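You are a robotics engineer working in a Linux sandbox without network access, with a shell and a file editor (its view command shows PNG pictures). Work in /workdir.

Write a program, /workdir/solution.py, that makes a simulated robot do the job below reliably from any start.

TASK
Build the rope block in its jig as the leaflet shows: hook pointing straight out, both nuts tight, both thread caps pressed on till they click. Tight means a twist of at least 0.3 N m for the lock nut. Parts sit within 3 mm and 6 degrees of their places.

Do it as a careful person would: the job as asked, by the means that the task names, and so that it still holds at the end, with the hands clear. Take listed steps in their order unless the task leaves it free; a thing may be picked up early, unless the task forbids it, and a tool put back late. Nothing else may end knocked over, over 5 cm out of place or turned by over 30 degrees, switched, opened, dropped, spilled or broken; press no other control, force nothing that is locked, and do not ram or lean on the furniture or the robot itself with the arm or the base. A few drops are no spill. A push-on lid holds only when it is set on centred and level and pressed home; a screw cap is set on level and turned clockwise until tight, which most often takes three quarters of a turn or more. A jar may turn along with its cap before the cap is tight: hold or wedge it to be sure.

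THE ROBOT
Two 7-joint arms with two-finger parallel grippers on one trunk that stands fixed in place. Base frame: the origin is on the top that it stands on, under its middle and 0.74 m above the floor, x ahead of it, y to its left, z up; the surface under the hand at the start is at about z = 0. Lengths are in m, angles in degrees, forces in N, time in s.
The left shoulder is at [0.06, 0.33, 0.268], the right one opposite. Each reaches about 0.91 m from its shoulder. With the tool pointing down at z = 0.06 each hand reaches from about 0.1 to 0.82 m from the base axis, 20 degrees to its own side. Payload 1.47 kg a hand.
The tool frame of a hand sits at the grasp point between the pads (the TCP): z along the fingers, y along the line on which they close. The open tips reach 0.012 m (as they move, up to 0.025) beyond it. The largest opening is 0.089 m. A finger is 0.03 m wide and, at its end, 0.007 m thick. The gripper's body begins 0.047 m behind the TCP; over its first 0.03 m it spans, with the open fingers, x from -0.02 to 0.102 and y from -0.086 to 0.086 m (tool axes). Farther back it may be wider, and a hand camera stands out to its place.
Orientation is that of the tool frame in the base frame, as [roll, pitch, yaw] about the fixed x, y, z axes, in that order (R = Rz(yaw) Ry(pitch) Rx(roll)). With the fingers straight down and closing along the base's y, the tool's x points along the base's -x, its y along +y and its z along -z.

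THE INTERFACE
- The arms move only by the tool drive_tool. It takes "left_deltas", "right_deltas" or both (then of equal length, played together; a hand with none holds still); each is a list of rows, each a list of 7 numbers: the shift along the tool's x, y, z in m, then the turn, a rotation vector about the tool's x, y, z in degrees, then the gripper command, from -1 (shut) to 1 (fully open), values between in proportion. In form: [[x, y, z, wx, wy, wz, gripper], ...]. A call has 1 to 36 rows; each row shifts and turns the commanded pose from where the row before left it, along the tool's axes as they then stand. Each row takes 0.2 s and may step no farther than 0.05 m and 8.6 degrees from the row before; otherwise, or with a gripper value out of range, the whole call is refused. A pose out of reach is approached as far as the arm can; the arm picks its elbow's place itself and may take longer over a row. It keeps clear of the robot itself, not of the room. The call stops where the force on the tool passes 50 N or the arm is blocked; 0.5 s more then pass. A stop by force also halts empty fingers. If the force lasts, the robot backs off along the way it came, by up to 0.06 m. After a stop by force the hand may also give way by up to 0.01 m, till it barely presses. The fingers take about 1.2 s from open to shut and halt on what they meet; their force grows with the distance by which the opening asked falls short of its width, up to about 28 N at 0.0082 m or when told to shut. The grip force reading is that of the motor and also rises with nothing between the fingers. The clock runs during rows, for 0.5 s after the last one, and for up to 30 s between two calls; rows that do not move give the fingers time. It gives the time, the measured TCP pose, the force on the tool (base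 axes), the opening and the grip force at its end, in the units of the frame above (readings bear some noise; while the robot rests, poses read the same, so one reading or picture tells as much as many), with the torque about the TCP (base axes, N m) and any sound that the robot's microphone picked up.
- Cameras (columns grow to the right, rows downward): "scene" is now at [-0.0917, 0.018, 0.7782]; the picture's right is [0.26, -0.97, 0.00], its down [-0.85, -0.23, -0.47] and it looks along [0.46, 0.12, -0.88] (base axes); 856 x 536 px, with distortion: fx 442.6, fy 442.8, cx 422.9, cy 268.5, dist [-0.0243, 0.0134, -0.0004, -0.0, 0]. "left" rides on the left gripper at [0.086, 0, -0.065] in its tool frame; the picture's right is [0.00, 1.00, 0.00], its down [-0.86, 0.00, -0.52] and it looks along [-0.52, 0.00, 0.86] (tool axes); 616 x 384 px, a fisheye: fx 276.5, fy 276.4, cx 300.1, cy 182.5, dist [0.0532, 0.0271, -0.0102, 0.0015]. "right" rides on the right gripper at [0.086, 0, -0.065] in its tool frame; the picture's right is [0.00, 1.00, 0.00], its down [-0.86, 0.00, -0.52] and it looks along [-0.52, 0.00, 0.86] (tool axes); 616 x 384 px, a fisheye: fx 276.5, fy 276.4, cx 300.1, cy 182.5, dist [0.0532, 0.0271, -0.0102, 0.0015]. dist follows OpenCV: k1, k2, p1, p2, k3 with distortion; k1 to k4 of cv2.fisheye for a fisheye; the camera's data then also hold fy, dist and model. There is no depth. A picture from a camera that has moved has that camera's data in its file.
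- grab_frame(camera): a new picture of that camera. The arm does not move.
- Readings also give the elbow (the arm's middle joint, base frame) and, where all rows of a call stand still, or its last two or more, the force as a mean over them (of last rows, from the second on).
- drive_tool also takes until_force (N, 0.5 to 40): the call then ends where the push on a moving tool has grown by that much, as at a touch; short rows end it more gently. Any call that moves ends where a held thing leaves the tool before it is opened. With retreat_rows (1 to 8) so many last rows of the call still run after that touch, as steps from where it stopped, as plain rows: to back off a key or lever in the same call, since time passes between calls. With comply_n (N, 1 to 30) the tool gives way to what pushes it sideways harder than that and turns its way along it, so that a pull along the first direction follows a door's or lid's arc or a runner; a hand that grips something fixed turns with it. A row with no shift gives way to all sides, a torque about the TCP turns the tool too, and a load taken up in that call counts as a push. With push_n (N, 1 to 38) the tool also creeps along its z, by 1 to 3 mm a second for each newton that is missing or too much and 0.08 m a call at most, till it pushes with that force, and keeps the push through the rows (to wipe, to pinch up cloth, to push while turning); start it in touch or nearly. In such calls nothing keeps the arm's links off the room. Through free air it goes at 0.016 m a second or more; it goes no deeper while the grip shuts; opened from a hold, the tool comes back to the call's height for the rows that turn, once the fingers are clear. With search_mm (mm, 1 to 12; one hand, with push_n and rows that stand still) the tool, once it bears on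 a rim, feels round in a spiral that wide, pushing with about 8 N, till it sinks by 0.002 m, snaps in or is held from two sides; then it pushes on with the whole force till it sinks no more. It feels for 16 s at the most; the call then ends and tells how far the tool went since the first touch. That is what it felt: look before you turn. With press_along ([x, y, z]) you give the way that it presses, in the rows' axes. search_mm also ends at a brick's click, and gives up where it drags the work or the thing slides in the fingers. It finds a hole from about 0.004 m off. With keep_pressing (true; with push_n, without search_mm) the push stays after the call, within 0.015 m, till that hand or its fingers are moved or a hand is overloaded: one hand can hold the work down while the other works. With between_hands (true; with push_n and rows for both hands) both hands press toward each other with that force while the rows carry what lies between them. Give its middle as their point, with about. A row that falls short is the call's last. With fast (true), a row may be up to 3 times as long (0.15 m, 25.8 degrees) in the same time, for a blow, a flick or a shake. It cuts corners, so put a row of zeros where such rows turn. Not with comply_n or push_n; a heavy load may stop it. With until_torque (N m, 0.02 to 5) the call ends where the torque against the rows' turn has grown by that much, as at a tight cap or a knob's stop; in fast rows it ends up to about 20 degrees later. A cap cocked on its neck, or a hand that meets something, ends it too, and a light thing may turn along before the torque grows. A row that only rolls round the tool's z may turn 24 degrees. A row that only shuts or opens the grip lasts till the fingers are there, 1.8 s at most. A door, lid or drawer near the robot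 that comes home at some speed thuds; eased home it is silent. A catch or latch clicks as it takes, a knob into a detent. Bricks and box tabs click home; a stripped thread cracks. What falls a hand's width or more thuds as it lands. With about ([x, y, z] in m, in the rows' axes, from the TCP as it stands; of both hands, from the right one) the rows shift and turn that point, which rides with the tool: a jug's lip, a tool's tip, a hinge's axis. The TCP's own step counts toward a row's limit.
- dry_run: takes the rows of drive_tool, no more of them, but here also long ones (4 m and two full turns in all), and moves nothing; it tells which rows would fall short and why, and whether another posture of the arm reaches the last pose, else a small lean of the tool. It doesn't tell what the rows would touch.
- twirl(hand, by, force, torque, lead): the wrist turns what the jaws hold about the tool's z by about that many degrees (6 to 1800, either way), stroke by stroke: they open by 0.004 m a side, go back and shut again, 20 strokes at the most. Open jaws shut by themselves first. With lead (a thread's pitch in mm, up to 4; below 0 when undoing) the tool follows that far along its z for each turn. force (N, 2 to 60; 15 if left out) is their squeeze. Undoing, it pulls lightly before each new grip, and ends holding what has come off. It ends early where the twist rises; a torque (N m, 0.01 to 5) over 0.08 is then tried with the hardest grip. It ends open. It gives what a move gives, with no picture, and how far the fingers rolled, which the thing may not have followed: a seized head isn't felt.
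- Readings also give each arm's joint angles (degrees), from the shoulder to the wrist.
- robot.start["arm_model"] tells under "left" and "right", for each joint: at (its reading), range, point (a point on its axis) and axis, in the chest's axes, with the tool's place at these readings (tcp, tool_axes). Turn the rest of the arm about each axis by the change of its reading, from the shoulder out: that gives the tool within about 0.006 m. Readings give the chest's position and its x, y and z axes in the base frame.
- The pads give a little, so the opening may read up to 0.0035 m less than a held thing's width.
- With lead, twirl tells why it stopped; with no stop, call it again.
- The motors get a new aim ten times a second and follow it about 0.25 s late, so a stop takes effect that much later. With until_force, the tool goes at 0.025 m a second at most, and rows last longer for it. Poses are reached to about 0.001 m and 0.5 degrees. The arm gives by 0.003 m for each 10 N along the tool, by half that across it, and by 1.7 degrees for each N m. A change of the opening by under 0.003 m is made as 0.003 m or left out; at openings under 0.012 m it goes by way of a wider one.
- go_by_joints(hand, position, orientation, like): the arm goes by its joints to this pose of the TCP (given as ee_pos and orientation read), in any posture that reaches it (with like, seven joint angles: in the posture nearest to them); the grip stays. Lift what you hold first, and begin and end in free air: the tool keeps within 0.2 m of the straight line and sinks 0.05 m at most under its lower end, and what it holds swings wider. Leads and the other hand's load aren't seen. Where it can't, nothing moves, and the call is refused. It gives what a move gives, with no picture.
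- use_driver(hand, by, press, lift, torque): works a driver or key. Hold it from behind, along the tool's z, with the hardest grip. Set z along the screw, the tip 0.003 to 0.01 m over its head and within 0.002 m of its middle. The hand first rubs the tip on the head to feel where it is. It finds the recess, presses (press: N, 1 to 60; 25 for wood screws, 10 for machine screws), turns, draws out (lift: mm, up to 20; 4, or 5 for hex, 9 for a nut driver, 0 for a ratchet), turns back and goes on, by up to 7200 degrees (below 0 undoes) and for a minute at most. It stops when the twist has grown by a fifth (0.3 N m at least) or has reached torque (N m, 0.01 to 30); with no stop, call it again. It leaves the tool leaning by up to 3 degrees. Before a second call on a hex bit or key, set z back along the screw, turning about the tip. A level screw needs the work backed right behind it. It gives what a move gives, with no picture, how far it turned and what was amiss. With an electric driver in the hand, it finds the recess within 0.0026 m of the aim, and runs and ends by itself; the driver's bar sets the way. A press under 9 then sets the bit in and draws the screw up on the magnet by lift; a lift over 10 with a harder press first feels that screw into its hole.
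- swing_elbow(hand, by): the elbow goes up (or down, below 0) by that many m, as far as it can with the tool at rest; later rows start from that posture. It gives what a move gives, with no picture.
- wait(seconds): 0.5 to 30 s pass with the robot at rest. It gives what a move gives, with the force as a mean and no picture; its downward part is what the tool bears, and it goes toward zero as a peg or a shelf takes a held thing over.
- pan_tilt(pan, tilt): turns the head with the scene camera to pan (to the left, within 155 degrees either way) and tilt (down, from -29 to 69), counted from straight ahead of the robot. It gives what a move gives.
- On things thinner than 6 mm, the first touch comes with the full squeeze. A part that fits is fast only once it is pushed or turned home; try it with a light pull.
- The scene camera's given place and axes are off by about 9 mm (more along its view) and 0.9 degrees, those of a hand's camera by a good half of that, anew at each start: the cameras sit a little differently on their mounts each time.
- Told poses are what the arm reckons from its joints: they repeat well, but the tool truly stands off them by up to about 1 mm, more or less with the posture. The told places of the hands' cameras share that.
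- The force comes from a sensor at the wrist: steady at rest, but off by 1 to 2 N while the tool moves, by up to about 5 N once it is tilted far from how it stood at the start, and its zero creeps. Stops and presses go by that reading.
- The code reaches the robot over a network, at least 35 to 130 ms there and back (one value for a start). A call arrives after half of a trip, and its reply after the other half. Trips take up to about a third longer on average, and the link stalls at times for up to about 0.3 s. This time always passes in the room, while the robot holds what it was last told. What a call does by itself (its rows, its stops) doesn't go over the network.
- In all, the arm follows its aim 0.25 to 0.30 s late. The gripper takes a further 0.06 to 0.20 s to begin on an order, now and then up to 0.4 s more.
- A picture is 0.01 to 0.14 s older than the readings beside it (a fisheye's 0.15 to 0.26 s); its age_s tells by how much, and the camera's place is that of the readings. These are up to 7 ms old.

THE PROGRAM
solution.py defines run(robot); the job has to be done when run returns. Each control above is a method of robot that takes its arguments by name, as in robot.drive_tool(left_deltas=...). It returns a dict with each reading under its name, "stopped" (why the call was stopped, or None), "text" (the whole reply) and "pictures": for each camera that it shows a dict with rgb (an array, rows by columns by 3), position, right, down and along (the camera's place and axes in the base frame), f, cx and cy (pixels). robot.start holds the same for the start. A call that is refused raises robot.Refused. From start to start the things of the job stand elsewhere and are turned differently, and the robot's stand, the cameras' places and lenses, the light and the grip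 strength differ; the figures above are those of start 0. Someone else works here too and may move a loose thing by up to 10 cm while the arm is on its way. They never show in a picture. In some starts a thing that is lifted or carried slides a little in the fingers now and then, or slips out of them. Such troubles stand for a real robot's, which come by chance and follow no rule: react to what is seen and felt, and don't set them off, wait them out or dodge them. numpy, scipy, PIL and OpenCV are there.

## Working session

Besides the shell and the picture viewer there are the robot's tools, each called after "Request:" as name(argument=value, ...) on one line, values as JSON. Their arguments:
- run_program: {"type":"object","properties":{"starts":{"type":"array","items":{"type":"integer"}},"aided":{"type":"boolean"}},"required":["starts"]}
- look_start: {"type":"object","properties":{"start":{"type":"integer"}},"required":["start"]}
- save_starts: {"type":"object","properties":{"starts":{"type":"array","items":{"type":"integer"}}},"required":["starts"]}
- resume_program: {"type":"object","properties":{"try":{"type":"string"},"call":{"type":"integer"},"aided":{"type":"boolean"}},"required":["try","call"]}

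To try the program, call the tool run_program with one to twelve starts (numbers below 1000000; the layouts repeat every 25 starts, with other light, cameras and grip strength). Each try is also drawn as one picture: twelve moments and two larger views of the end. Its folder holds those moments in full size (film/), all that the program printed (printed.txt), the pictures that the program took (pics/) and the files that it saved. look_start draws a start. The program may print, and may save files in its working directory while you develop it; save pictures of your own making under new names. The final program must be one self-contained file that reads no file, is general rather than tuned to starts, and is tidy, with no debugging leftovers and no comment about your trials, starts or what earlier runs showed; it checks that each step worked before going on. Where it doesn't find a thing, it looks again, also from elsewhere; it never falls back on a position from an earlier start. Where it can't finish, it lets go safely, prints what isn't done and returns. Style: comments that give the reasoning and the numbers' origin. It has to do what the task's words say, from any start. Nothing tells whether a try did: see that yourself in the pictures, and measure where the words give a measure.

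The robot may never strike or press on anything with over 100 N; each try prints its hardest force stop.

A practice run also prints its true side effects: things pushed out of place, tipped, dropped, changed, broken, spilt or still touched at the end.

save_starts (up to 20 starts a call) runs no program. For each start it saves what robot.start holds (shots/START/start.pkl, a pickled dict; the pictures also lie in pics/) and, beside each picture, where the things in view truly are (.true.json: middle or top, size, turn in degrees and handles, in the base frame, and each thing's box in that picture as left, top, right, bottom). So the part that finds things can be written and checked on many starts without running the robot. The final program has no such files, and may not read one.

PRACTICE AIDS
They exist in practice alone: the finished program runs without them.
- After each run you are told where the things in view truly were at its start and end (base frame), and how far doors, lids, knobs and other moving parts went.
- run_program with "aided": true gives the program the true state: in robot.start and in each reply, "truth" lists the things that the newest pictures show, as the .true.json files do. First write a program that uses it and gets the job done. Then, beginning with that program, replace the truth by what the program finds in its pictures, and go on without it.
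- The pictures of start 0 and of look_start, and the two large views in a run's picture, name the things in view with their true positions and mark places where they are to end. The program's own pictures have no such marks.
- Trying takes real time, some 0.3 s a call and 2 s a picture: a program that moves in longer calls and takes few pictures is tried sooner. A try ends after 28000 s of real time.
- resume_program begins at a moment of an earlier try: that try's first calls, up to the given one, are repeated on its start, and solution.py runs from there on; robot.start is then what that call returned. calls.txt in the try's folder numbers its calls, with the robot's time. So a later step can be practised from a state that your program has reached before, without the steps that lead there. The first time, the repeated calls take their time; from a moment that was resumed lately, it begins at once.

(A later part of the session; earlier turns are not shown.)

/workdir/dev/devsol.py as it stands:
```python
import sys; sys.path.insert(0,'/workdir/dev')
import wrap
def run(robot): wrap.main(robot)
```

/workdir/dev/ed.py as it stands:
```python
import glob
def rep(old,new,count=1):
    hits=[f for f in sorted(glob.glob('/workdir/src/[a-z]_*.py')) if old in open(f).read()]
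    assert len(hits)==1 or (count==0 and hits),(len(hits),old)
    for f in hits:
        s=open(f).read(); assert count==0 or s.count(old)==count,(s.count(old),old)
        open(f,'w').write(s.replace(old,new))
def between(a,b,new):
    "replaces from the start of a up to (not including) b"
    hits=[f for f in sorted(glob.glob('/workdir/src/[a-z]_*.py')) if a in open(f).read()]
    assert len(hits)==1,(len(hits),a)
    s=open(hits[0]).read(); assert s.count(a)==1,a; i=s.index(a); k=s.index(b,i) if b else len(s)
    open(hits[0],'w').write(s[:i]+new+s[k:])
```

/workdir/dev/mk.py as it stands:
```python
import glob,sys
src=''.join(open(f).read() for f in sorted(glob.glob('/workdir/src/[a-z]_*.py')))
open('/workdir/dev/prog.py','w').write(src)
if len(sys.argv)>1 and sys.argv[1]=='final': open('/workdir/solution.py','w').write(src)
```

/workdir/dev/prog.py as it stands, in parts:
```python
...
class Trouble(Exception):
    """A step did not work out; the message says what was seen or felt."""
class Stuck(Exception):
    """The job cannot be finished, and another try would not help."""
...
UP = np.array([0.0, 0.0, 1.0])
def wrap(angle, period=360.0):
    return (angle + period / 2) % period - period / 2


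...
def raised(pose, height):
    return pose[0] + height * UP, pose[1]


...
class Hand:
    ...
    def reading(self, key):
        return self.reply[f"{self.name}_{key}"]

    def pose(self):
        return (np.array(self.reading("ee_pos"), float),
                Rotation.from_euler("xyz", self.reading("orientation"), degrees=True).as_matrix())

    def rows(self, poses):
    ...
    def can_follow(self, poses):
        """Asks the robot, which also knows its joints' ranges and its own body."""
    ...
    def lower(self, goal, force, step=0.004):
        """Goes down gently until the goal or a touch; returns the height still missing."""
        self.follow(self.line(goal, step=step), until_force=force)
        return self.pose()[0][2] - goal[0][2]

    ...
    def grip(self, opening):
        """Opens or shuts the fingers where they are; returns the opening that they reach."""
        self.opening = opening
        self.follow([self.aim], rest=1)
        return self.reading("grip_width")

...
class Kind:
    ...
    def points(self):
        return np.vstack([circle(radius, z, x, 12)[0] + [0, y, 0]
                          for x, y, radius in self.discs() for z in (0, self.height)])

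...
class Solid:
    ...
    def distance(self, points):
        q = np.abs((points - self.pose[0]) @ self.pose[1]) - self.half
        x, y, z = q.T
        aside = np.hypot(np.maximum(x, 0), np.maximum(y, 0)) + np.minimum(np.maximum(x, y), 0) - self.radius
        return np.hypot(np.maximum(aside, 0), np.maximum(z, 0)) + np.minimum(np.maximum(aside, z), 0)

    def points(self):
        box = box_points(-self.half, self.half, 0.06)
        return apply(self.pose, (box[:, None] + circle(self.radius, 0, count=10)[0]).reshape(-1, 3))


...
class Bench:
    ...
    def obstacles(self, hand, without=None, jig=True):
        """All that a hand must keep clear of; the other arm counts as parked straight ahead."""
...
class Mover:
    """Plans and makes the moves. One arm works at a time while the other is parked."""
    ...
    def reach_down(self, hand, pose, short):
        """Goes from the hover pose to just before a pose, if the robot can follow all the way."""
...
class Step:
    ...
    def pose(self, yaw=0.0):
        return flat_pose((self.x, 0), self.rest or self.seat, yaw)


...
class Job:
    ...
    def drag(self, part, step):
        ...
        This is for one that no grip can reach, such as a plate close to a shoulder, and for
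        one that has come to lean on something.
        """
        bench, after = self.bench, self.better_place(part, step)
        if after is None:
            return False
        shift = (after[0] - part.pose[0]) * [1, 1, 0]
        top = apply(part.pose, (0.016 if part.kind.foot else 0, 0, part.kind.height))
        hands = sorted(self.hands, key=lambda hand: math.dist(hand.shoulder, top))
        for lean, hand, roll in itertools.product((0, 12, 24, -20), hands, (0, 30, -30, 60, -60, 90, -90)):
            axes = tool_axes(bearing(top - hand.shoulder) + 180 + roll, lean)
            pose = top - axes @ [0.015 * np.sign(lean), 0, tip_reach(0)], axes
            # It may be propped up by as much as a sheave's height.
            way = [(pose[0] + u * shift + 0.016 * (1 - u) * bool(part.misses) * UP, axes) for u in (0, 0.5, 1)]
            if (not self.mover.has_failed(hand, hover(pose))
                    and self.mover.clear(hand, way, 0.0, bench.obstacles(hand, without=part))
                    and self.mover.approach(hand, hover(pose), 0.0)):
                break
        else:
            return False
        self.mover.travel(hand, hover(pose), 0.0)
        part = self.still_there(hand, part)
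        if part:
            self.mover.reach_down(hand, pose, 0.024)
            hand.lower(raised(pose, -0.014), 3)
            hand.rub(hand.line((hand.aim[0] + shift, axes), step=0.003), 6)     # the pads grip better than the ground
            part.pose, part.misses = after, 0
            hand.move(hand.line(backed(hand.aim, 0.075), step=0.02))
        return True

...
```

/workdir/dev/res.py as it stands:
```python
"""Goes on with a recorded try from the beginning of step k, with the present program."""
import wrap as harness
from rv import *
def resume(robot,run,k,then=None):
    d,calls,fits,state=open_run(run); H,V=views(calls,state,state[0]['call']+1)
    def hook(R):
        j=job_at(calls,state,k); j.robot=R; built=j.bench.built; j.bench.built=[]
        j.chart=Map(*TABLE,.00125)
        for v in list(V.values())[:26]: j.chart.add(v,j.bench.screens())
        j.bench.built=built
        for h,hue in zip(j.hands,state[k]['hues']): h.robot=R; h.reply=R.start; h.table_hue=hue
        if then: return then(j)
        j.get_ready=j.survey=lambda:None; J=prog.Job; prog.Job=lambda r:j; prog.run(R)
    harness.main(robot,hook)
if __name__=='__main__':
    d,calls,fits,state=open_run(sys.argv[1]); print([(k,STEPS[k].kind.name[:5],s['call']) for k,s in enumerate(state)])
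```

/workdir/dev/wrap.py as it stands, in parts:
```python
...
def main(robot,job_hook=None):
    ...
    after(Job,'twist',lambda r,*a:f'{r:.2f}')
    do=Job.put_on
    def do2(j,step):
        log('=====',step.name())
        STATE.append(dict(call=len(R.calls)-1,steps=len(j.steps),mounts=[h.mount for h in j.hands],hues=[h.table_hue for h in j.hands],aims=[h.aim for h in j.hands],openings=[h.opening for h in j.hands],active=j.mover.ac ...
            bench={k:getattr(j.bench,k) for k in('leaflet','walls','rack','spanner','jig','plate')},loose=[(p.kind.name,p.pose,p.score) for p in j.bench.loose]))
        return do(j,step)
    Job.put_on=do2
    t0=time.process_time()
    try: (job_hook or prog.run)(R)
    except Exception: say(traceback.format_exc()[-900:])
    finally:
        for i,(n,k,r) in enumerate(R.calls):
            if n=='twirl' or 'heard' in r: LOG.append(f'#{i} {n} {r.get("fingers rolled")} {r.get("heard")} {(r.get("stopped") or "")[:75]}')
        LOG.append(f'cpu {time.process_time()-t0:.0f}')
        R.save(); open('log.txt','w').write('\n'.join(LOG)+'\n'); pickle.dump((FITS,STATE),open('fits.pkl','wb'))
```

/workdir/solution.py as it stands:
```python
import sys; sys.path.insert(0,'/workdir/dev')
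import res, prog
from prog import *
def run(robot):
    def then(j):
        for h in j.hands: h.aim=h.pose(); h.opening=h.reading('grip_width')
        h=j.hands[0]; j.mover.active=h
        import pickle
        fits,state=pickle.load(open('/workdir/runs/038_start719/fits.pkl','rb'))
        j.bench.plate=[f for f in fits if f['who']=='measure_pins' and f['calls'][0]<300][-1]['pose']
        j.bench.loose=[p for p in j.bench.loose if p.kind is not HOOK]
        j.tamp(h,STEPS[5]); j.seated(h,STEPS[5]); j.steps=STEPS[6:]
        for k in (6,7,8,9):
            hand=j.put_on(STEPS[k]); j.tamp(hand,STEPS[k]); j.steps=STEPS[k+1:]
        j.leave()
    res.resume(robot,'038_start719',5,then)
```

View /tmp/m_a.png

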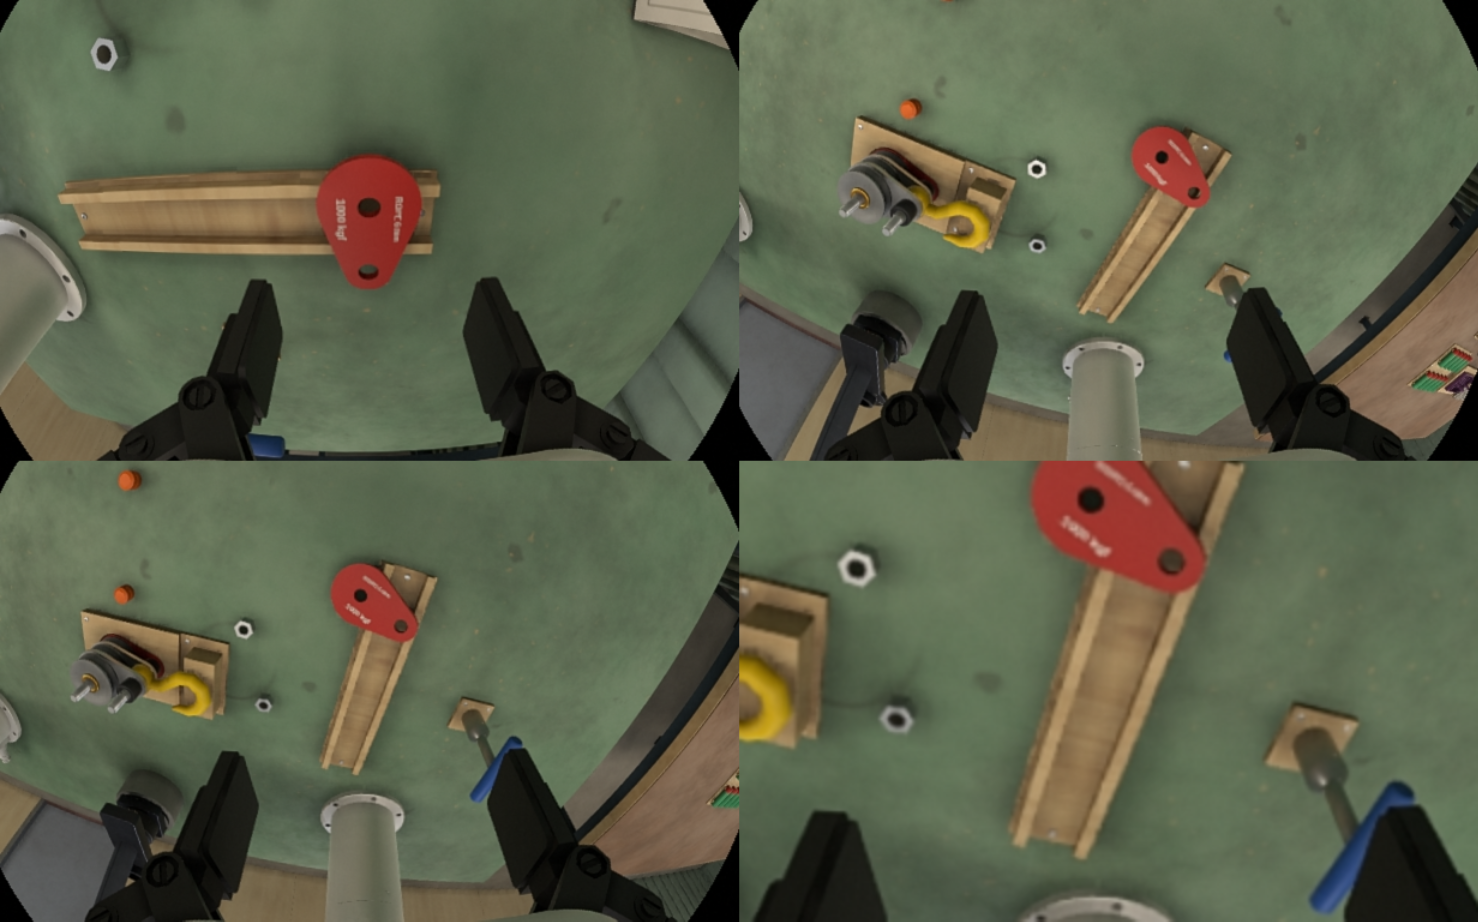

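```bash
cd /workdir && cat > /tmp/e2.py <<'E'
import sys; sys.path.insert(0,'/workdir/dev')
from ed import *
rep('''        hands = sorted(self.hands, key=lambda hand: math.dist(hand.shoulder, top))
        for lean, hand, roll in itertools.product((0, 12, 24, -20), hands''','''        hands = sorted(self.hands, key=lambda hand: math.dist(hand.shoulder, top))
        # One that was missed, or seems to lie in something, is propped up by as much as a sheave's height.
        prop = 0.016 * any([part.misses, *(solid.distance(part.points()).min() < -0.002
                                           for solid in bench.obstacles(hands[0], without=part))])
        for lean, hand, roll in itertools.product((0, 12, 24, -20), hands''')
rep('''            # It may be propped up by as much as a sheave's height.
            way = [(pose[0] + u * shift + 0.016 * (1 - u) * bool(part.misses) * UP, axes) for u in (0, 0.5, 1)]
''','''            way = [(pose[0] + u * shift + (1 - u) * prop * UP, axes) for u in (0, 0.5, 1)]
''')
rep("self.mover.reach_down(hand, pose, 0.024)\n            hand.lower(raised(pose, -0.014), 3)","self.mover.reach_down(hand, pose, 0.024 + prop)\n            hand.lower(raised(pose, -0.014), 3)")
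E
python3 /tmp/e2.py && python3 dev/mk.py; sed -n 1,100p src/e_find.py; sed -n 1,4p runs/040_start719/calls.txt; grep -n "^50[0-9] " runs/040_start719/calls.txt
```

```text
# --------------------------------------------------------------------------
# Finding things in a picture
# --------------------------------------------------------------------------

def ramp(values, zero, one):
    return np.clip((values - zero) / (one - zero), 0, 1)


def colours_of(tone):
    """How much each place looks like each material, from 0 to 1.

    The bounds lie between the materials' colours as measured under changing light, in logs
    relative to the table (light, red, blue): steel (-0.1 to 0.8, 0.13, 0.19), black plastic
    (-0.8, 0.14, 0.16), brass (-0.1, 0.3, -0.4), yellow (0.3, 0.3, -1.0), orange (-0.2, 0.85,
    -0.6), red (-0.7, 1.1, 0.1), wood (0.27, 0.31, -0.09).
    """
    light = np.log(tone[..., 1])
    red, blue = np.log(tone[..., 0]) - light, np.log(tone[..., 2]) - light
    table = ramp(np.hypot(red, blue), 0.12, 0.06)
    grey = ramp(blue, 0.04, 0.11) * ramp(red, 0.32, 0.22) * ramp(light, -0.45, -0.25)
    wood = ramp(np.hypot(red - 0.31, blue + 0.09), 0.16, 0.08) * ramp(light, -0.6, -0.3)
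    return {
        "table": table, "grey": grey, "wood": wood, "bench": np.maximum(table, wood),
        "paper": ramp(red, 0.08, 0.14) * ramp(red, 0.45, 0.35) * ramp(light, 0.05, 0.2) * ramp(blue, 0.0, 0.06),
        "dark": ramp(light, -0.1, -0.5),
        "black": ramp(light, -0.35, -0.55) * ramp(red, 0.4, 0.3) * ramp(blue, -0.1, 0.03),
        "brass": ramp(blue, -0.1, -0.22) * ramp(red, 0.08, 0.18) * ramp(red, 0.6, 0.45) * ramp(light, -0.7, -0.45),
        "yellow": ramp(blue, -0.4, -0.6) * ramp(red, 0.6, 0.45) * ramp(light, -0.2, 0.0),
        "orange": ramp(red, 0.45, 0.6) * ramp(blue, -0.15, -0.3),
        "red": ramp(red, 0.6, 0.8) * ramp(blue, -0.2, -0.08),
        "blue": ramp(blue, 0.45, 0.65) * ramp(red, 0.0, -0.2),
    }


class Map:
    """Pictures redrawn as one view from straight above, true to scale at the parts' height."""

    def __init__(self, low, high, cell, level=0.015, eye=None):
        self.corner, self.cell, self.level, self.eye = np.asarray(low, float), cell, level, eye
        x, y = np.meshgrid(np.arange(low[0], high[0], cell), np.arange(low[1], high[1], cell))
        self.points = np.dstack([x, y, 0 * x + level]).astype(np.float32)
        self.total, self.weight = np.zeros(self.points.shape, np.float32), np.zeros(x.shape, np.float32)
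        self.colours = None

    def add(self, view, solids=(), slant=55):
        """Close and steep views count most; none is used beyond `slant` degrees from the vertical."""
        eye = view.camera()[0]
        low, high = (np.maximum(0, (eye[:2] + s * 1.45 * eye[2] - self.corner) / self.cell).astype(int)
                     for s in (-1, 1))
        part = np.s_[low[1]:high[1], low[0]:high[0]]
        if self.weight[part].size:
            distance = np.linalg.norm(self.points[part] - eye, axis=-1)
            steep = (eye[2] - self.level) / distance
            pixels = view.project(self.points[part])
            usable = sample(view.unhidden(solids), pixels) * (steep > heading(slant)[0])
            weight = usable * steep ** 12 / distance ** 2
            self.total[part] += weight[..., None] * sample(view.tone, pixels)
            self.weight[part] += weight
        self.colours = None
        return self

    def colour(self, name):
        if self.colours is None:
            seen = (self.weight > 0).astype(np.float32)
            tone = (self.total + 1e-9) / (self.weight[..., None] + 1e-9)
            self.colours = {key: share * seen for key, share in colours_of(tone).items()} | {"seen": seen}
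        return self.colours["seen"] - self.colours[name[3:]] if name.startswith("no ") else self.colours[name]

    def ring_share(self, colour, inner, outer):
        half = math.ceil(outer / self.cell) + 1
        radius = np.hypot(*np.mgrid[-half:half + 1, -half:half + 1]) * self.cell
        kernel = np.clip(np.minimum(radius - inner, outer - radius) / self.cell + 0.5, 0, 1)
        return cv2.filter2D(self.colour(colour), -1, kernel / kernel.sum(), borderType=cv2.BORDER_CONSTANT)

    def cells(self, points):
        return (points[..., :2] - self.corner) / self.cell

    def true_place(self, xy, z):
        """Where a thing at height z lies that the map shows at xy; known for a map of one picture."""
        if self.eye is None:
            return xy
        return self.eye[:2] + (xy - self.eye[:2]) * (self.eye[2] - z) / (self.eye[2] - self.level)

    def shows(self, part):
        """Whether the map covers a part's place, with enough around it to find it there."""
        around = np.vstack([part.kind.points(), circle(part.kind.radius + 0.015, 0)[0]])
        cells = self.cells(apply(part.pose, around))
        inside = (cells > 0).all() and (cells < np.array(self.weight.shape[::-1]) - 1).all()
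        return inside and sample(self.colour("seen"), cells).min() > 0.5

    def find(self, kind, stray=False):
        """The places where the kind's colours are seen, as (score, pose), the best first."""
        score, tests = np.float32(1), kind.stray_colours() if stray else kind.colours
        for colour, inner, outer, least in tests:
            share = self.ring_share(colour, inner, outer)
            score = score * share * (share >= least)
        found = []
        for _ in range(10):
1 1.9 s drive_tool
2 5.0 s go_by_joints
3 9.2 s go_by_joints
4 10.7 s drive_tool
500:500 794.6 s drive_tool
501:501 796.5 s drive_tool
502:502 796.6 s dry_run
503:503 797.7 s drive_tool
504:504 797.8 s dry_run
505:505 801.3 s drive_tool
506:506 802.4 s wait
507:507 802.5 s grab_frame
508:508 803.6 s dry_run
509:509 805.1 s drive_tool
```

```bash
cd /workdir && python3 dev/mk.py final && python3 -m pyflakes solution.py 2>&1 | head
```

```text
python3.13: No module named pyflakes
```

Request:
run_program(starts=[816,821])

```text
start 816: the program ran to its end; ended at 1263 s after 662 calls; force stops 0; side effects: none; picture: runs/041_start816/film.png
truly, at the start (base frame, m): rope sheave middle [0.497, -0.116, 0.008], turned -147.0 degrees; rope sheave middle [0.237, 0.1, 0.008], turned 128.0 degrees; rope sheave middle [0.156, -0.257, 0.008], turned -130.0 degrees; divider plate middle [0.725, -0.061, 0.016], turned 1.0 degrees; black spacer middle [0.467, -0.185, 0.008], turned -95.0 degrees; divider plate middle [0.725, 0.047, 0.016], turned -2.0 degrees; black spacer middle [0.316, 0.067, 0.008], turned -63.0 degrees; top cheek plate middle [0.725, 0.128, 0.017], turned -3.0 degrees; brass hook bush middle [0.305, -0.139, 0.008], turned 87.0 degrees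; lifting hook middle [0.065, 0.115, 0.008], turned 136.0 degrees; lock nut middle [0.393, 0.136, 0.006], turned 91.0 degrees; thread cap middle [0.258, -0.027, 0.008], turned 75.0 degrees; lock nut middle [0.161, 0.253, 0.006], turned -150.0 degrees; thread cap middle [0.62, 0.025, 0.008], turned 176.0 degrees; pinned cheek plate middle [0.446, 0.0, 0.051], turned 0.0 degrees; block leaflet middle [0.508, 0.336, 0.133], turned -4.0 degrees
truly, at the end (base frame, m): rope sheave middle [0.43, 0.001, 0.02], turned 178.0 degrees; rope sheave middle [0.43, 0.001, 0.04], turned 49.0 degrees; rope sheave middle [0.43, 0.001, 0.06], turned -164.0 degrees; divider plate middle [0.446, 0.0, 0.03], turned -3.0 degrees; black spacer middle [0.475, -0.002, 0.02], turned -116.0 degrees; divider plate middle [0.446, 0.0, 0.05], turned -4.0 degrees; black spacer middle [0.476, -0.002, 0.06], turned -125.0 degrees; top cheek plate middle [0.446, 0.0, 0.071], turned -4.0 degrees; lifting hook middle [0.51, -0.001, 0.04], turned -1.0 degrees; lock nut middle [0.43, 0.001, 0.081], turned 34.0 degrees; thread cap middle [0.43, 0.001, 0.096], turned 13.0 degrees; lock nut middle [0.476, -0.002, 0.08], turned -167.0 degrees; thread cap middle [0.476, -0.002, 0.096], turned -158.0 degrees; block leaflet middle [0.508, 0.336, 0.133], turned -4.0 degrees
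divider plate on the main pin at 48 mm: the divider plate slipped out of the fingers
lock nut on the main pin at 75 mm: there is no clear way for the lock nut
lock nut on the hook pin at 75 mm: the left arm cannot get there
lock nut on the hook pin at 75 mm: the left arm cannot get there
lock nut on the hook pin at 75 mm: the left arm cannot get there
The rope block is built.

start 821: the program ran to its end; ended at 1494 s after 854 calls; force stops 0; side effects: none; picture: runs/041_start821/film.png
truly, at the start (base frame, m): rope sheave middle [0.149, 0.05, 0.008], turned 51.0 degrees; rope sheave middle [0.43, -0.026, 0.008], turned 63.0 degrees; rope sheave middle [0.107, 0.193, 0.008], turned 143.0 degrees; divider plate middle [0.25, -0.323, 0.016], turned -90.0 degrees; black spacer middle [0.319, 0.419, 0.008], turned -10.0 degrees; divider plate middle [0.34, -0.323, 0.016], turned -90.0 degrees; black spacer middle [0.26, 0.278, 0.008], turned 2.0 degrees; top cheek plate middle [0.43, -0.323, 0.017], turned -90.0 degrees; brass hook bush middle [0.168, -0.051, 0.008], turned -139.0 degrees; lifting hook middle [0.326, 0.087, 0.008], turned -159.0 degrees; lock nut middle [0.483, -0.171, 0.006], turned 32.0 degrees; thread cap middle [0.41, 0.058, 0.008], turned -50.0 degrees; lock nut middle [0.356, -0.399, 0.006], turned -57.0 degrees; thread cap middle [0.267, -0.218, 0.008], turned -56.0 degrees; blue box spanner middle [0.33, -0.45, 0.054], turned 0.0 degrees; pinned cheek plate middle [0.3, -0.046, 0.051], turned -90.0 degrees
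truly, at the end (base frame, m): rope sheave middle [0.301, -0.03, 0.04], turned 35.0 degrees; rope sheave middle [0.301, -0.03, 0.02], turned 104.0 degrees; rope sheave middle [0.301, -0.03, 0.06], turned 124.0 degrees; divider plate middle [0.301, -0.045, 0.05], turned -93.0 degrees; divider plate middle [0.301, -0.046, 0.03], turned -93.0 degrees; black spacer middle [0.299, -0.075, 0.06], turned -71.0 degrees; top cheek plate middle [0.301, -0.045, 0.071], turned -93.0 degrees; lifting hook middle [0.298, -0.108, 0.04], turned -93.0 degrees; lock nut middle [0.301, -0.03, 0.081], turned 64.0 degrees; thread cap middle [0.301, -0.03, 0.096], turned -99.0 degrees; lock nut middle [0.299, -0.076, 0.08], turned -77.0 degrees; thread cap middle [0.299, -0.076, 0.096], turned 6.0 degrees; blue box spanner middle [0.33, -0.45, 0.054], turned 0.0 degrees; pinned cheek plate middle [0.3, -0.046, 0.051], turned -93.0 degrees; block leaflet middle [0.667, -0.134, 0.133], turned -88.0 degrees
sheave on the main pin at 32 mm: the fingers missed the sheave, ending 0 mm apart
sheave on the main pin at 52 mm: the right arm cannot get there
sheave on the main pin at 52 mm: the right arm cannot get there
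The rope block is built.
```

```bash
cd /workdir && ls runs | tail -3 && cp solution.py /workdir/dev/good_041.py && cat dev/rec.py dev/rs.py dev/t39.py | head -90
```

```text
040_start719
041_start816
041_start821
import pickle, numpy as np
class Rec:
    "Development only: passes calls on to the robot and keeps them for offline study."
    def __init__(s,robot):
        s._r=robot; s.start=robot.start; s.Refused=robot.Refused; s.calls=[('start',{},robot.start)]
    def __getattr__(s,name):
        f=getattr(s._r,name)
        def g(**kw):
            r=f(**kw); s.calls.append((name,kw,r)); return r
        return g
    def save(s,name='calls.pkl'):
        pickle.dump(s.calls,open(name,'wb'))
"""Short summary of the runs of a batch."""
import sys,glob,re,pickle,numpy as np
for d in sorted(glob.glob(f'/workdir/runs/{sys.argv[1]}*'),key=lambda d:int(d.split('start')[-1])):
    try: L=open(d+'/log.txt').read().splitlines()
    except Exception: print(d,'no log'); continue
    o=[]; step=''
    for l in L:
        if '=====' in l: step=l.split('===== ')[1].replace(' on the ','/').replace(' pin at ','').replace(' mm','')
        m=re.search(r' q ([\d.]+)',l)
        if '!!' in l: o.append(l[:150].replace(' on the ','/').replace(' pin at ','').replace('the commanded pose is now the measured one',''))
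        elif re.search(r'drag|set_down|seated .*False',l) and 'fit' not in l: o.append(l[:70])
        elif m and float(m[1])<.55 and 'survey' not in l: o.append(step+' '+re.sub(r'\s+',' ',l))
    n=sum('look_at' in l for l in L); p=sum(bool(re.search(r'lower ([2-9]|\d\d)',l)) for l in L)
    print(d.split('/')[-1],f'looks {n} pecks {p} twist',*[l.split()[-1] for l in L if '] twist' in l],L[-1]); print('   '+'\n   '.join(o[:int(sys.argv[2]) if sys.argv[2:] else 12]))
from rv import *
import os,re
n_runs=0; n_picks=0
for d in sorted(glob.glob('/workdir/runs/0[123]*_start*')):
    if not os.path.exists(d+'/log.txt') or not os.path.exists(d+'/calls.pkl'): continue
    L=open(d+'/log.txt').read().splitlines(); picks=[l for l in L if re.search(r'\] grip [1-9]',l)]
    n_runs+=len(picks)>3; n_picks+=len(picks)
    S=[l for l in L if '!!' in l and('left the tool' in l or 'slipped' in l)]
    if not S: continue
    calls=pickle.load(open(d+'/calls.pkl','rb'))
    for l in S:
        c=int(l[1:].split()[0]); g=[int(p[1:].split()[0]) for p in picks if int(p[1:].split()[0])<c][-1]
        while 'left_ee_pos' not in calls[c][2]: c-=1
        h=[x for x in('left','right') if x+'_deltas' in calls[g][1]][0]
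        p0,p1=np.array(calls[g][2][h+'_ee_pos']),np.array(calls[c][2][h+'_ee_pos'])
        print(d[-12:],l.split('!! ')[1].split(' on ')[0],'dt %.1f'%(calls[c][2]['time']-calls[g][2]['time']),'calls',c-g,'dxy %.3f z %.3f'%(math.dist(p0[:2],p1[:2]),p1[2]),'slipped' in l and 'late' or '',calls[c][2].get('heard') or '')
print(n_runs,n_picks)
```

```bash
cd /workdir/dev && python3 t39.py
```

```text
s/022_start5 divider plate dt 2.9 calls 3 dxy 0.104 z 0.114  
s/022_start5 Stopped: the divider plate slipped out of the fingers. Not done: divider plate dt 5.4 calls 5 dxy 0.263 z 0.067 late 
023_start200 sheave dt 3.7 calls 3 dxy 0.097 z 0.094  
023_start200 divider plate dt 3.5 calls 3 dxy 0.107 z 0.114  
023_start203 sheave dt 3.4 calls 3 dxy 0.082 z 0.131  
023_start203 spacer dt 1.4 calls 1 dxy 0.001 z 0.075  
023_start203 sheave dt 3.4 calls 3 dxy 0.070 z 0.132  
023_start207 hook dt 1.4 calls 1 dxy 0.000 z 0.071  
023_start213 sheave dt 3.6 calls 3 dxy 0.079 z 0.158  
025_start309 sheave dt 1.5 calls 1 dxy 0.001 z 0.069  
025_start309 top plate dt 1.4 calls 1 dxy 0.001 z 0.082  
025_start317 brass bush dt 3.8 calls 3 dxy 0.121 z 0.165  thud
028_start414 top plate dt 1.4 calls 1 dxy 0.000 z 0.082  
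028_start423 brass bush dt 4.0 calls 3 dxy 0.256 z 0.151  thud
028_start423 sheave dt 3.8 calls 3 dxy 0.070 z 0.099  
028_start423 sheave dt 4.3 calls 3 dxy 0.222 z 0.072  
028_start423 lock nut dt 3.8 calls 3 dxy 0.096 z 0.151  thud
030_start403 sheave dt 1.4 calls 1 dxy 0.000 z 0.069  
030_start414 spacer dt 3.5 calls 3 dxy 0.043 z 0.131  
030_start416 divider plate dt 35.0 calls 25 dxy 0.279 z 0.085 late 
034_start501 top plate dt 4.2 calls 3 dxy 0.256 z 0.159  
034_start506 hook dt 3.9 calls 3 dxy 0.204 z 0.119  thud
034_start507 spacer dt 3.0 calls 3 dxy 0.088 z 0.154  
034_start507 spacer dt 3.5 calls 3 dxy 0.181 z 0.167  thud
034_start516 divider plate dt 7.2 calls 7 dxy 0.308 z 0.160  
038_start500 brass bush dt 6.6 calls 4 dxy 0.260 z 0.075 late 
038_start500 sheave dt 1.6 calls 1 dxy 0.008 z 0.075  
038_start500 hook dt 3.2 calls 3 dxy 0.127 z 0.072 late 
038_start500 hook dt 2.9 calls 3 dxy 0.126 z 0.101  
038_start500 spacer dt 1.3 calls 1 dxy 0.008 z 0.080  
038_start709 divider plate dt 1.6 calls 1 dxy 0.005 z 0.088  
038_start709 spacer dt 1.8 calls 3 dxy 0.005 z 0.079  
038_start709 spacer dt 1.5 calls 1 dxy 0.018 z 0.078  
038_start710 lock nut dt 3.7 calls 3 dxy 0.078 z 0.121  
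038_start719 sheave dt 1.5 calls 1 dxy 0.000 z 0.074  
038_start719 divider plate dt 20.7 calls 13 dxy 0.279 z 0.078 late 
038_start719 top plate dt 3.1 calls 3 dxy 0.096 z 0.114  
58 899
```

```bash
cd /workdir && python3 - <<'E'
s=open('dev/wrap.py').read()
s=s.replace("    t0=time.process_time()\n","""    import os
    if os.path.exists('/workdir/dev/faults.txt'):       # drops on purpose, to test the recovery
        P=float(open('/workdir/dev/faults.txt').read()); rng=np.random.default_rng(int(robot.start['pictures']['scene']['rgb'].sum())); armed=[False,0]
        pk=Job.pick; dr=Mover.drive; la=Job.look_again
        def pick(j,step):
            h=pk(j,step); armed[:]=True,len(R.calls); return h
        def look_again(j,*a):
            if armed[1] and len(R.calls)-armed[1]>170: raise Stuck('harness: no pick for long')
            return la(j,*a)
        def drive(m,hand,poses,then=()):
            go,armed[0]=armed[0],False
            if go and sys._getframe(1).f_code.co_name=='carry' and rng.random()<P and len(poses)<36 and hand.can_follow(poses):
                way=(list(poses)+[poses[-1]]*3)[:rng.integers(0,len(poses))+3]; rows=hand.rows(way)
                for r in rows[-3:]: r[6]=2*(hand.reading('grip_width')+.009)/.089-1
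                hand.reply=R.drive_tool(**{hand.name+'_deltas':rows}); hand.aim=hand.pose() if hand.reply['stopped'] else way[-1]
                hand.grip(0.0); raise Trouble(f'INJECTED drop at {hand.aim[0].round(3)}')
            return dr(m,hand,poses,then)
        Job.pick=pick; Mover.drive=drive; Job.look_again=look_again
    t0=time.process_time()
""")
open('dev/wrap.py','w').write(s)
E
echo 0.45 > dev/faults.txt; cp dev/devsol.py solution.py; python3 dev/mk.py
```

```text
(no output)
```

Request:
run_program(starts=[900,901,902,903,904,905], aided=true)

```text
start 900: the program ran to its end; ended at 2211 s after 1373 calls; force stops 1, the hardest at 50 N; side effects: block sheave1 was dropped, not set down; picture: runs/042_start900/film.png
truly, at the start (base frame, m): rope sheave middle [0.333, 0.475, 0.008], turned 21.0 degrees; rope sheave middle [0.123, 0.129, 0.008], turned 51.0 degrees; rope sheave middle [0.225, 0.297, 0.008], turned -136.0 degrees; divider plate middle [0.2, -0.173, 0.016], turned -90.0 degrees; black spacer middle [0.176, 0.497, 0.008], turned -111.0 degrees; divider plate middle [0.29, -0.173, 0.016], turned -90.0 degrees; black spacer middle [0.367, 0.217, 0.008], turned -12.0 degrees; top cheek plate middle [0.381, -0.174, 0.017], turned -90.0 degrees; brass hook bush middle [0.124, 0.223, 0.008], turned 152.0 degrees; lifting hook middle [0.313, 0.557, 0.008], turned 179.0 degrees; lock nut middle [0.349, -0.063, 0.006], turned 104.0 degrees; thread cap middle [0.405, -0.072, 0.008], turned -166.0 degrees; lock nut middle [0.306, 0.205, 0.006], turned 9.0 degrees; thread cap middle [0.409, 0.083, 0.008], turned 127.0 degrees; block leaflet middle [0.556, 0.21, 0.133], turned -86.0 degrees; pinned cheek plate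 middle [0.25, 0.104, 0.051], turned -90.0 degrees
truly, at the end (base frame, m): rope sheave middle [0.251, 0.121, 0.02], turned -103.0 degrees; rope sheave middle [0.251, 0.121, 0.06], turned -139.0 degrees; rope sheave middle [0.251, 0.121, 0.04], turned -106.0 degrees; divider plate middle [0.25, 0.105, 0.05], turned -93.0 degrees; black spacer middle [0.249, 0.075, 0.06], turned 96.0 degrees; divider plate middle [0.25, 0.105, 0.03], turned -93.0 degrees; top cheek plate middle [0.25, 0.105, 0.071], turned -93.0 degrees; lifting hook middle [0.25, 0.042, 0.04], turned -90.0 degrees; lock nut middle [0.251, 0.121, 0.081], turned -175.0 degrees; thread cap middle [0.251, 0.121, 0.096], turned -111.0 degrees; lock nut middle [0.248, 0.075, 0.08], turned 164.0 degrees; thread cap middle [0.658, -0.051, 0.008], turned -52.0 degrees; blue box spanner middle [0.28, -0.3, 0.054], turned 0.0 degrees; block leaflet middle [0.564, 0.211, 0.133], turned -85.0 degrees; pinned cheek plate middle [0.25, 0.105, 0.051], turned -93.0 degrees
Stopped: no thread cap is to be seen. Not done: thread cap on the hook pin at 88 mm and the 0 steps after it.

start 901: the program ran to its end; ended at 1651 s after 1259 calls; force stops 0; side effects: none; picture: runs/042_start901/film.png
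truly, at the start (base frame, m): rope sheave middle [0.286, 0.375, 0.008], turned 148.0 degrees; rope sheave middle [0.325, 0.228, 0.008], turned 17.0 degrees; rope sheave middle [0.235, 0.108, 0.008], turned 155.0 degrees; divider plate middle [0.25, -0.323, 0.016], turned -90.0 degrees; black spacer middle [0.401, -0.113, 0.008], turned -75.0 degrees; divider plate middle [0.34, -0.323, 0.016], turned -90.0 degrees; black spacer middle [0.463, 0.296, 0.008], turned -43.0 degrees; top cheek plate middle [0.43, -0.323, 0.017], turned -90.0 degrees; brass hook bush middle [0.378, 0.308, 0.008], turned -171.0 degrees; lifting hook middle [0.471, 0.018, 0.008], turned 93.0 degrees; lock nut middle [0.341, 0.301, 0.006], turned 4.0 degrees; thread cap middle [0.467, -0.107, 0.008], turned 108.0 degrees; lock nut middle [0.466, -0.237, 0.006], turned 136.0 degrees; thread cap middle [0.212, -0.106, 0.008], turned 99.0 degrees; pinned cheek plate middle [0.3, -0.046, 0.051], turned -90.0 degrees; block leaflet middle [0.627, -0.119, 0.133], turned -90.0 degrees
truly, at the end (base frame, m): 
Stopped: the hook does not get onto its pin. Not done: hook on the hook pin at 32 mm and the 8 steps after it.

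start 902: the program ran to its end; ended at 571 s after 414 calls; force stops 2, the hardest at 94 N; side effects: block divider0 was dropped, not set down; block sheave0 was dropped, not set down; picture: runs/042_start902/film.png
truly, at the start (base frame, m): rope sheave middle [0.643, -0.2, 0.008], turned -50.0 degrees; rope sheave middle [0.828, -0.218, 0.008], turned -59.0 degrees; rope sheave middle [0.833, 0.028, 0.008], turned 112.0 degrees; divider plate middle [0.277, 0.05, 0.016], turned 180.0 degrees; black spacer middle [0.418, -0.129, 0.008], turned 42.0 degrees; divider plate middle [0.277, -0.04, 0.016], turned 180.0 degrees; black spacer middle [0.676, 0.163, 0.008], turned -25.0 degrees; top cheek plate middle [0.272, -0.131, 0.017], turned -178.0 degrees; brass hook bush middle [0.596, -0.095, 0.008], turned -149.0 degrees; lifting hook middle [0.569, 0.171, 0.008], turned 168.0 degrees; lock nut middle [0.755, -0.095, 0.006], turned 175.0 degrees; thread cap middle [0.565, 0.101, 0.008], turned -3.0 degrees; lock nut middle [0.637, -0.104, 0.006], turned -100.0 degrees; thread cap middle [0.346, -0.161, 0.008], turned 168.0 degrees; block leaflet middle [0.469, -0.369, 0.133], turned 178.0 degrees; blue box spanner middle [0.15, -0.03, 0.054], turned -90.0 degrees
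truly, at the end (base frame, m): rope sheave middle [0.571, 0.0, 0.02], turned -28.0 degrees; rope sheave middle [0.828, -0.218, 0.008], turned -59.0 degrees; rope sheave middle [0.833, 0.028, 0.008], turned 112.0 degrees; divider plate middle [0.582, 0.111, 0.01], turned 92.0 degrees; black spacer middle [0.525, 0.0, 0.02], turned 24.0 degrees; divider plate middle [0.556, 0.0, 0.03], turned 180.0 degrees; black spacer middle [0.676, 0.163, 0.008], turned -25.0 degrees; top cheek plate middle [0.272, -0.131, 0.017], turned -178.0 degrees; brass hook bush middle [0.549, -0.034, 0.019], turned -150.0 degrees; lifting hook middle [0.569, 0.174, 0.008], turned 169.0 degrees; lock nut middle [0.755, -0.095, 0.006], turned 175.0 degrees; thread cap middle [0.561, 0.099, 0.008], turned -3.0 degrees; lock nut middle [0.637, -0.104, 0.006], turned -100.0 degrees; thread cap middle [0.346, -0.161, 0.008], turned 168.0 degrees; block leaflet middle [0.461, -0.372, 0.133], turned 178.0 degrees
Stopped: no brass bush is to be seen. Not done: brass bush on the hook pin at 32 mm and the 10 steps after it.

start 903: the program ran to its end; ended at 946 s after 731 calls; force stops 0; side effects: none; picture: runs/042_start903/film.png
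truly, at the start (base frame, m): rope sheave middle [0.193, 0.187, 0.008], turned -73.0 degrees; rope sheave middle [0.342, 0.174, 0.008], turned -49.0 degrees; rope sheave middle [0.276, 0.413, 0.008], turned 90.0 degrees; divider plate middle [0.25, -0.223, 0.016], turned -90.0 degrees; black spacer middle [0.31, 0.289, 0.008], turned 28.0 degrees; divider plate middle [0.34, -0.223, 0.016], turned -90.0 degrees; black spacer middle [0.166, 0.265, 0.008], turned 38.0 degrees; top cheek plate middle [0.43, -0.223, 0.017], turned -90.0 degrees; brass hook bush middle [0.149, 0.414, 0.008], turned 71.0 degrees; lifting hook middle [0.45, 0.333, 0.008], turned -7.0 degrees; lock nut middle [0.447, 0.09, 0.006], turned 1.0 degrees; thread cap middle [0.495, 0.014, 0.008], turned 124.0 degrees; lock nut middle [0.324, -0.101, 0.006], turned 53.0 degrees; thread cap middle [0.391, 0.241, 0.008], turned 93.0 degrees; block leaflet middle [0.654, 0.003, 0.133], turned -95.0 degrees; pinned cheek plate middle [0.3, 0.054, 0.051], turned -90.0 degrees
truly, at the end (base frame, m): rope sheave middle [0.193, 0.187, 0.008], turned -73.0 degrees; rope sheave middle [0.3, 0.071, 0.02], turned -111.0 degrees; rope sheave middle [0.3, 0.071, 0.04], turned -13.0 degrees; divider plate middle [0.25, -0.223, 0.016], turned -90.0 degrees; black spacer middle [0.301, 0.025, 0.02], turned -46.0 degrees; divider plate middle [0.3, 0.056, 0.03], turned -88.0 degrees; black spacer middle [0.166, 0.265, 0.008], turned 38.0 degrees; top cheek plate middle [0.43, -0.223, 0.017], turned -90.0 degrees; brass hook bush middle [0.301, 0.025, 0.04], turned -23.0 degrees; lifting hook middle [0.515, 0.301, 0.008], turned -38.0 degrees; lock nut middle [0.562, 0.171, 0.006], turned 139.0 degrees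; thread cap middle [0.495, 0.014, 0.008], turned 124.0 degrees; lock nut middle [0.324, -0.101, 0.006], turned 53.0 degrees; thread cap middle [0.385, 0.238, 0.008], turned 97.0 degrees; blue box spanner middle [0.33, -0.35, 0.054], turned 0.0 degrees; pinned cheek plate middle [0.3, 0.055, 0.051], turned -88.0 degrees
Stopped: the hook does not get onto its pin. Not done: hook on the hook pin at 32 mm and the 8 steps after it.

start 904: the program ran to its end; ended at 3874 s after 2453 calls; force stops 0; side effects: none; picture: runs/042_start904/film.png
truly, at the start (base frame, m): rope sheave middle [0.038, 0.188, 0.008], turned -23.0 degrees; rope sheave middle [0.362, 0.353, 0.008], turned -170.0 degrees; rope sheave middle [0.208, 0.436, 0.008], turned 13.0 degrees; divider plate middle [0.25, -0.223, 0.016], turned -90.0 degrees; black spacer middle [0.418, -0.076, 0.008], turned -42.0 degrees; divider plate middle [0.34, -0.223, 0.016], turned -90.0 degrees; black spacer middle [0.214, 0.099, 0.008], turned 40.0 degrees; top cheek plate middle [0.43, -0.223, 0.017], turned -90.0 degrees; brass hook bush middle [0.178, 0.249, 0.008], turned -1.0 degrees; lifting hook middle [0.609, 0.248, 0.008], turned 156.0 degrees; lock nut middle [0.218, 0.168, 0.006], turned -49.0 degrees; thread cap middle [0.369, 0.152, 0.008], turned -95.0 degrees; lock nut middle [0.453, 0.106, 0.006], turned 149.0 degrees; thread cap middle [0.465, 0.152, 0.008], turned -144.0 degrees; block leaflet middle [0.653, -0.073, 0.133], turned -90.0 degrees; pinned cheek plate middle [0.3, 0.054, 0.051], turned -90.0 degrees
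truly, at the end (base frame, m): rope sheave middle [0.3, 0.07, 0.06], turned -122.0 degrees; rope sheave middle [0.299, 0.071, 0.02], turned 100.0 degrees; rope sheave middle [0.3, 0.07, 0.04], turned -93.0 degrees; divider plate middle [0.299, 0.054, 0.03], turned -91.0 degrees; black spacer middle [0.299, 0.024, 0.06], turned 66.0 degrees; divider plate middle [0.3, 0.054, 0.05], turned -92.0 degrees; top cheek plate middle [0.3, 0.054, 0.071], turned -92.0 degrees; lifting hook middle [0.299, -0.009, 0.04], turned -92.0 degrees; lock nut middle [0.3, 0.071, 0.092], turned 65.0 degrees; thread cap middle [0.002, 0.591, 0.008], turned -154.0 degrees; lock nut middle [0.3, 0.071, 0.08], turned 125.0 degrees; thread cap middle [0.465, 0.152, 0.008], turned -144.0 degrees; blue box spanner middle [0.33, -0.35, 0.054], turned 0.0 degrees; pinned cheek plate middle [0.299, 0.055, 0.051], turned -91.0 degrees
Stopped: the nut does not get tight. Not done: lock nut on the main pin at 75 mm and the 3 steps after it.

start 905: the program ran to its end; ended at 1964 s after 1167 calls; force stops 0; side effects: none; picture: runs/042_start905/film.png
truly, at the start (base frame, m): rope sheave middle [0.151, 0.175, 0.008], turned -92.0 degrees; rope sheave middle [0.359, 0.033, 0.008], turned -61.0 degrees; rope sheave middle [0.063, 0.218, 0.008], turned -89.0 degrees; divider plate middle [0.2, -0.323, 0.016], turned -90.0 degrees; black spacer middle [0.347, -0.111, 0.008], turned -3.0 degrees; divider plate middle [0.29, -0.323, 0.016], turned -90.0 degrees; black spacer middle [0.144, -0.107, 0.008], turned 49.0 degrees; top cheek plate middle [0.38, -0.323, 0.017], turned -90.0 degrees; brass hook bush middle [0.255, 0.346, 0.008], turned -179.0 degrees; lifting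 hook middle [0.25, 0.11, 0.008], turned 131.0 degrees; lock nut middle [0.088, -0.117, 0.006], turned -116.0 degrees; thread cap middle [0.353, 0.204, 0.008], turned -174.0 degrees; lock nut middle [0.449, -0.11, 0.006], turned 26.0 degrees; thread cap middle [0.165, -0.25, 0.008], turned 95.0 degrees; pinned cheek plate middle [0.25, -0.046, 0.051], turned -90.0 degrees; block leaflet middle [0.62, -0.078, 0.133], turned -91.0 degrees
truly, at the end (base frame, m): rope sheave middle [0.251, -0.03, 0.04], turned -11.0 degrees; rope sheave middle [0.251, -0.03, 0.02], turned -128.0 degrees; rope sheave middle [0.251, -0.03, 0.06], turned -105.0 degrees; divider plate middle [0.251, -0.045, 0.05], turned -93.0 degrees; black spacer middle [0.248, -0.075, 0.02], turned 153.0 degrees; divider plate middle [0.25, -0.045, 0.03], turned -93.0 degrees; black spacer middle [0.248, -0.076, 0.06], turned -70.0 degrees; top cheek plate middle [0.251, -0.045, 0.071], turned -93.0 degrees; lifting hook middle [0.248, -0.11, 0.04], turned -92.0 degrees; lock nut middle [0.251, -0.03, 0.081], turned -115.0 degrees; thread cap middle [0.251, -0.03, 0.096], turned 123.0 degrees; lock nut middle [0.249, -0.076, 0.08], turned 104.0 degrees; thread cap middle [0.249, -0.076, 0.096], turned 29.0 degrees; blue box spanner middle [0.28, -0.45, 0.054], turned 0.0 degrees; pinned cheek plate middle [0.25, -0.046, 0.051], turned -93.0 degrees; block leaflet middle [0.62, -0.078, 0.133], turned -91.0 degrees
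The rope block is built.
```

```bash
cd /workdir; for s in 900 902; do echo == $s; grep -n "force on the tool pass\|passed\|N " runs/042_start$s/log.txt | head -5 | cut -c1-220; done; grep -v "fit measure_pins" runs/042_start902/log.txt | sed -n 4,90p | cut -c1-175
```

```text
== 900
== 902
[105 135s] survey [('divid', 0.292, 0.049, 0.85), ('divid', 0.292, -0.041, 0.84), ('top p', 0.287, -0.13, 0.82), ('space', 0.42, -0.129, 1.0), ('space', 0.675, 0.164, 0.96), (
[105 135s] ===== spacer on the hook pin at 12 mm
[105 135s] choose spacer [ 0.42  -0.129] right [41, 29, 3, 1, 0]
[112 151s]    fit measure [-2.26  0.06] -0.0 q 0.93
[112 151s]    fit measure [-1.91  1.7 ] -0.0 q 1.0
[115 156s] lower -0.0 F[-0.4, -0.2, 0.2] M[0.02, -0.06, 0.01]
[116 157s] grip 21.2
[125 164s]    fit measure_held [-0.37 -0.43] -0.0 q 0.73
[128 173s] lower 49.6 F[0.1, 0.2, -0.2] M[-0.03, 0.03, 0.0]
[129 175s] feel_for_hole True
[132 184s] lower -0.4 F[0.2, 0.0, 0.2] M[0.0, 0.03, 0.0]
[137 190s] seated spacer on the hook pin at 12 mm True
[137 190s] ===== sheave on the main pin at 12 mm
[137 190s] choose sheave [ 0.644 -0.199] right [60, 13, 2, 2, 0]
[144 199s]    fit measure [-0.79 -0.87] 0.0 q 0.99
[147 204s] lower -0.5 F[0.5, 0.0, 0.1] M[0.0, 0.07, 0.01]
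[148 206s] grip 56.0
[152 212s] grip 0.0
[152 212s] !! sheave on the main pin at 12 mm: INJECTED drop at [ 0.541 -0.06   0.159]
[157 217s] look_at [ 0.54 -0.06] True
[157 217s] choose sheave [ 0.533 -0.103] right [53, 26, 2, 19, 0]
[164 226s]    fit measure [0.01 0.41] -0.0 q 0.71
[164 226s]    fit measure [-0.04  0.73] -15.2 q 0.68
[164 226s]    fit measure [ 0.   -0.15] -0.0 q 0.95
[167 231s] lower -0.5 F[0.2, -0.2, 0.6] M[0.03, 0.02, 0.0]
[168 233s] grip 55.6
[172 238s] grip 0.0
[172 238s] !! sheave on the main pin at 12 mm: INJECTED drop at [ 0.541 -0.06   0.159]
[177 243s] look_at [ 0.54 -0.06] True
[177 243s] choose sheave [ 0.542 -0.107] right [53, 25, 2, 20, 0]
[184 252s]    fit measure [-0.03  0.86] -0.0 q 0.62
[184 252s]    fit measure [-0.01  0.62] -29.5 q 0.58
[184 252s]    fit measure [-0.24 -0.59] -0.0 q 0.97
[187 257s] lower 0.0 F[0.2, -0.4, 0.7] M[0.05, 0.02, 0.01]
[188 259s] grip 55.6
[197 266s]    fit measure_held [-0.26 -0.35] 0.0 q 0.71
[201 283s] lower 0.2 F[0.3, -0.2, -2.0] M[0.03, 0.04, 0.01]
[206 288s] seated sheave on the main pin at 12 mm True
[206 288s] ===== divider plate on the main pin at 28 mm
[206 288s] choose divider plate [0.292 0.049] left [37, -50, 4, 49, 0]
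[214 299s]    fit measure [-0.82 -1.02] 1.0 q 1.0
[214 299s]    fit measure [-0.71 -0.68] 3.0 q 1.0
[217 303s] lower 0.3 F[0.1, 0.1, 0.2] M[-0.02, 0.02, 0.0]
[218 305s] grip 58.0
[222 311s] grip 0.0
[222 311s] !! divider plate on the main pin at 28 mm: INJECTED drop at [0.541 0.06  0.157]
[223 313s] choose divider plate [ 0.293 -0.041] right [37, 51, 4, -51, 0]
[231 325s]    fit measure [ 0.79 -0.72] 0.1 q 1.0
[231 325s]    fit measure [-0.    1.01] 0.8 q 0.95
[234 330s] lower 1.0 F[0.4, -0.5, 0.1] M[0.08, 0.04, 0.01]
[235 332s] grip 58.0
[244 340s]    fit measure_held [ 0.51 -0.09] 0.2 q 0.99
[247 349s] lower 40.1 F[0.4, -0.3, -0.9] M[0.05, 0.04, 0.01]
[248 357s] lower -0.1 F[0.2, 0.1, -0.9] M[0.02, 0.08, 0.0]
[253 362s] seated divider plate on the main pin at 28 mm True
[253 362s] ===== brass bush on the hook pin at 32 mm
[253 362s] choose brass bush [ 0.596 -0.094] right [59, 24, 3, -24, 0]
[257 367s]    fit measure [-0.53 -0.43] 0.0 q 0.86
[257 367s]    fit measure [ 0.68 -0.7 ] -0.4 q 0.74
[257 367s]    fit measure [-0.66 -1.4 ] 20.7 q 1.0
[260 372s] lower -0.5 F[0.6, -0.3, 0.6] M[0.06, 0.06, 0.0]
[261 373s] grip 17.9
[265 378s] grip 0.0
[265 378s] !! brass bush on the hook pin at 32 mm: INJECTED drop at [ 0.495 -0.06   0.164]
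[270 382s] look_at [ 0.5  -0.06] True
[277 400s]    fit measure [-2.73  3.16] -0.0 q 0.38
[277 400s]    fit measure [-8.7  -0.99] 1.2 q 0.42
[277 400s] drag brass bush [ 0.313 -0.023  0.   ] True
[284 411s] look_at [0.57 0.  ] True
[288 413s] look_at [0.6 0. ] True
[295 421s] look_at [0.38 0.  ] True
[303 431s] look_at [0.6  0.22] True
[311 443s] look_at [ 0.6  -0.22] True
[311 443s] look_at [0.8 0. ] False
[319 451s] look_at [0.38 0.22] True
[327 461s] look_at [ 0.38 -0.22] True
[335 471s] look_at [0.8  0.22] True
[343 484s] look_at [ 0.8  -0.22] True
[350 492s] look_at [0.15 0.  ] True
[358 502s] look_at [0.6  0.47] True
[366 511s] look_at [ 0.6  -0.47] True
[374 521s] look_at [0.15 0.22] True
[386 537s] look_at [ 0.15 -0.22] True
[393 545s] look_at [0.38 0.47] True
[399 552s] look_at [ 0.38 -0.47] False
[401 554s] look_at [0.8  0.47] False
[402 555s] look_at [ 0.8  -0.47] False
```

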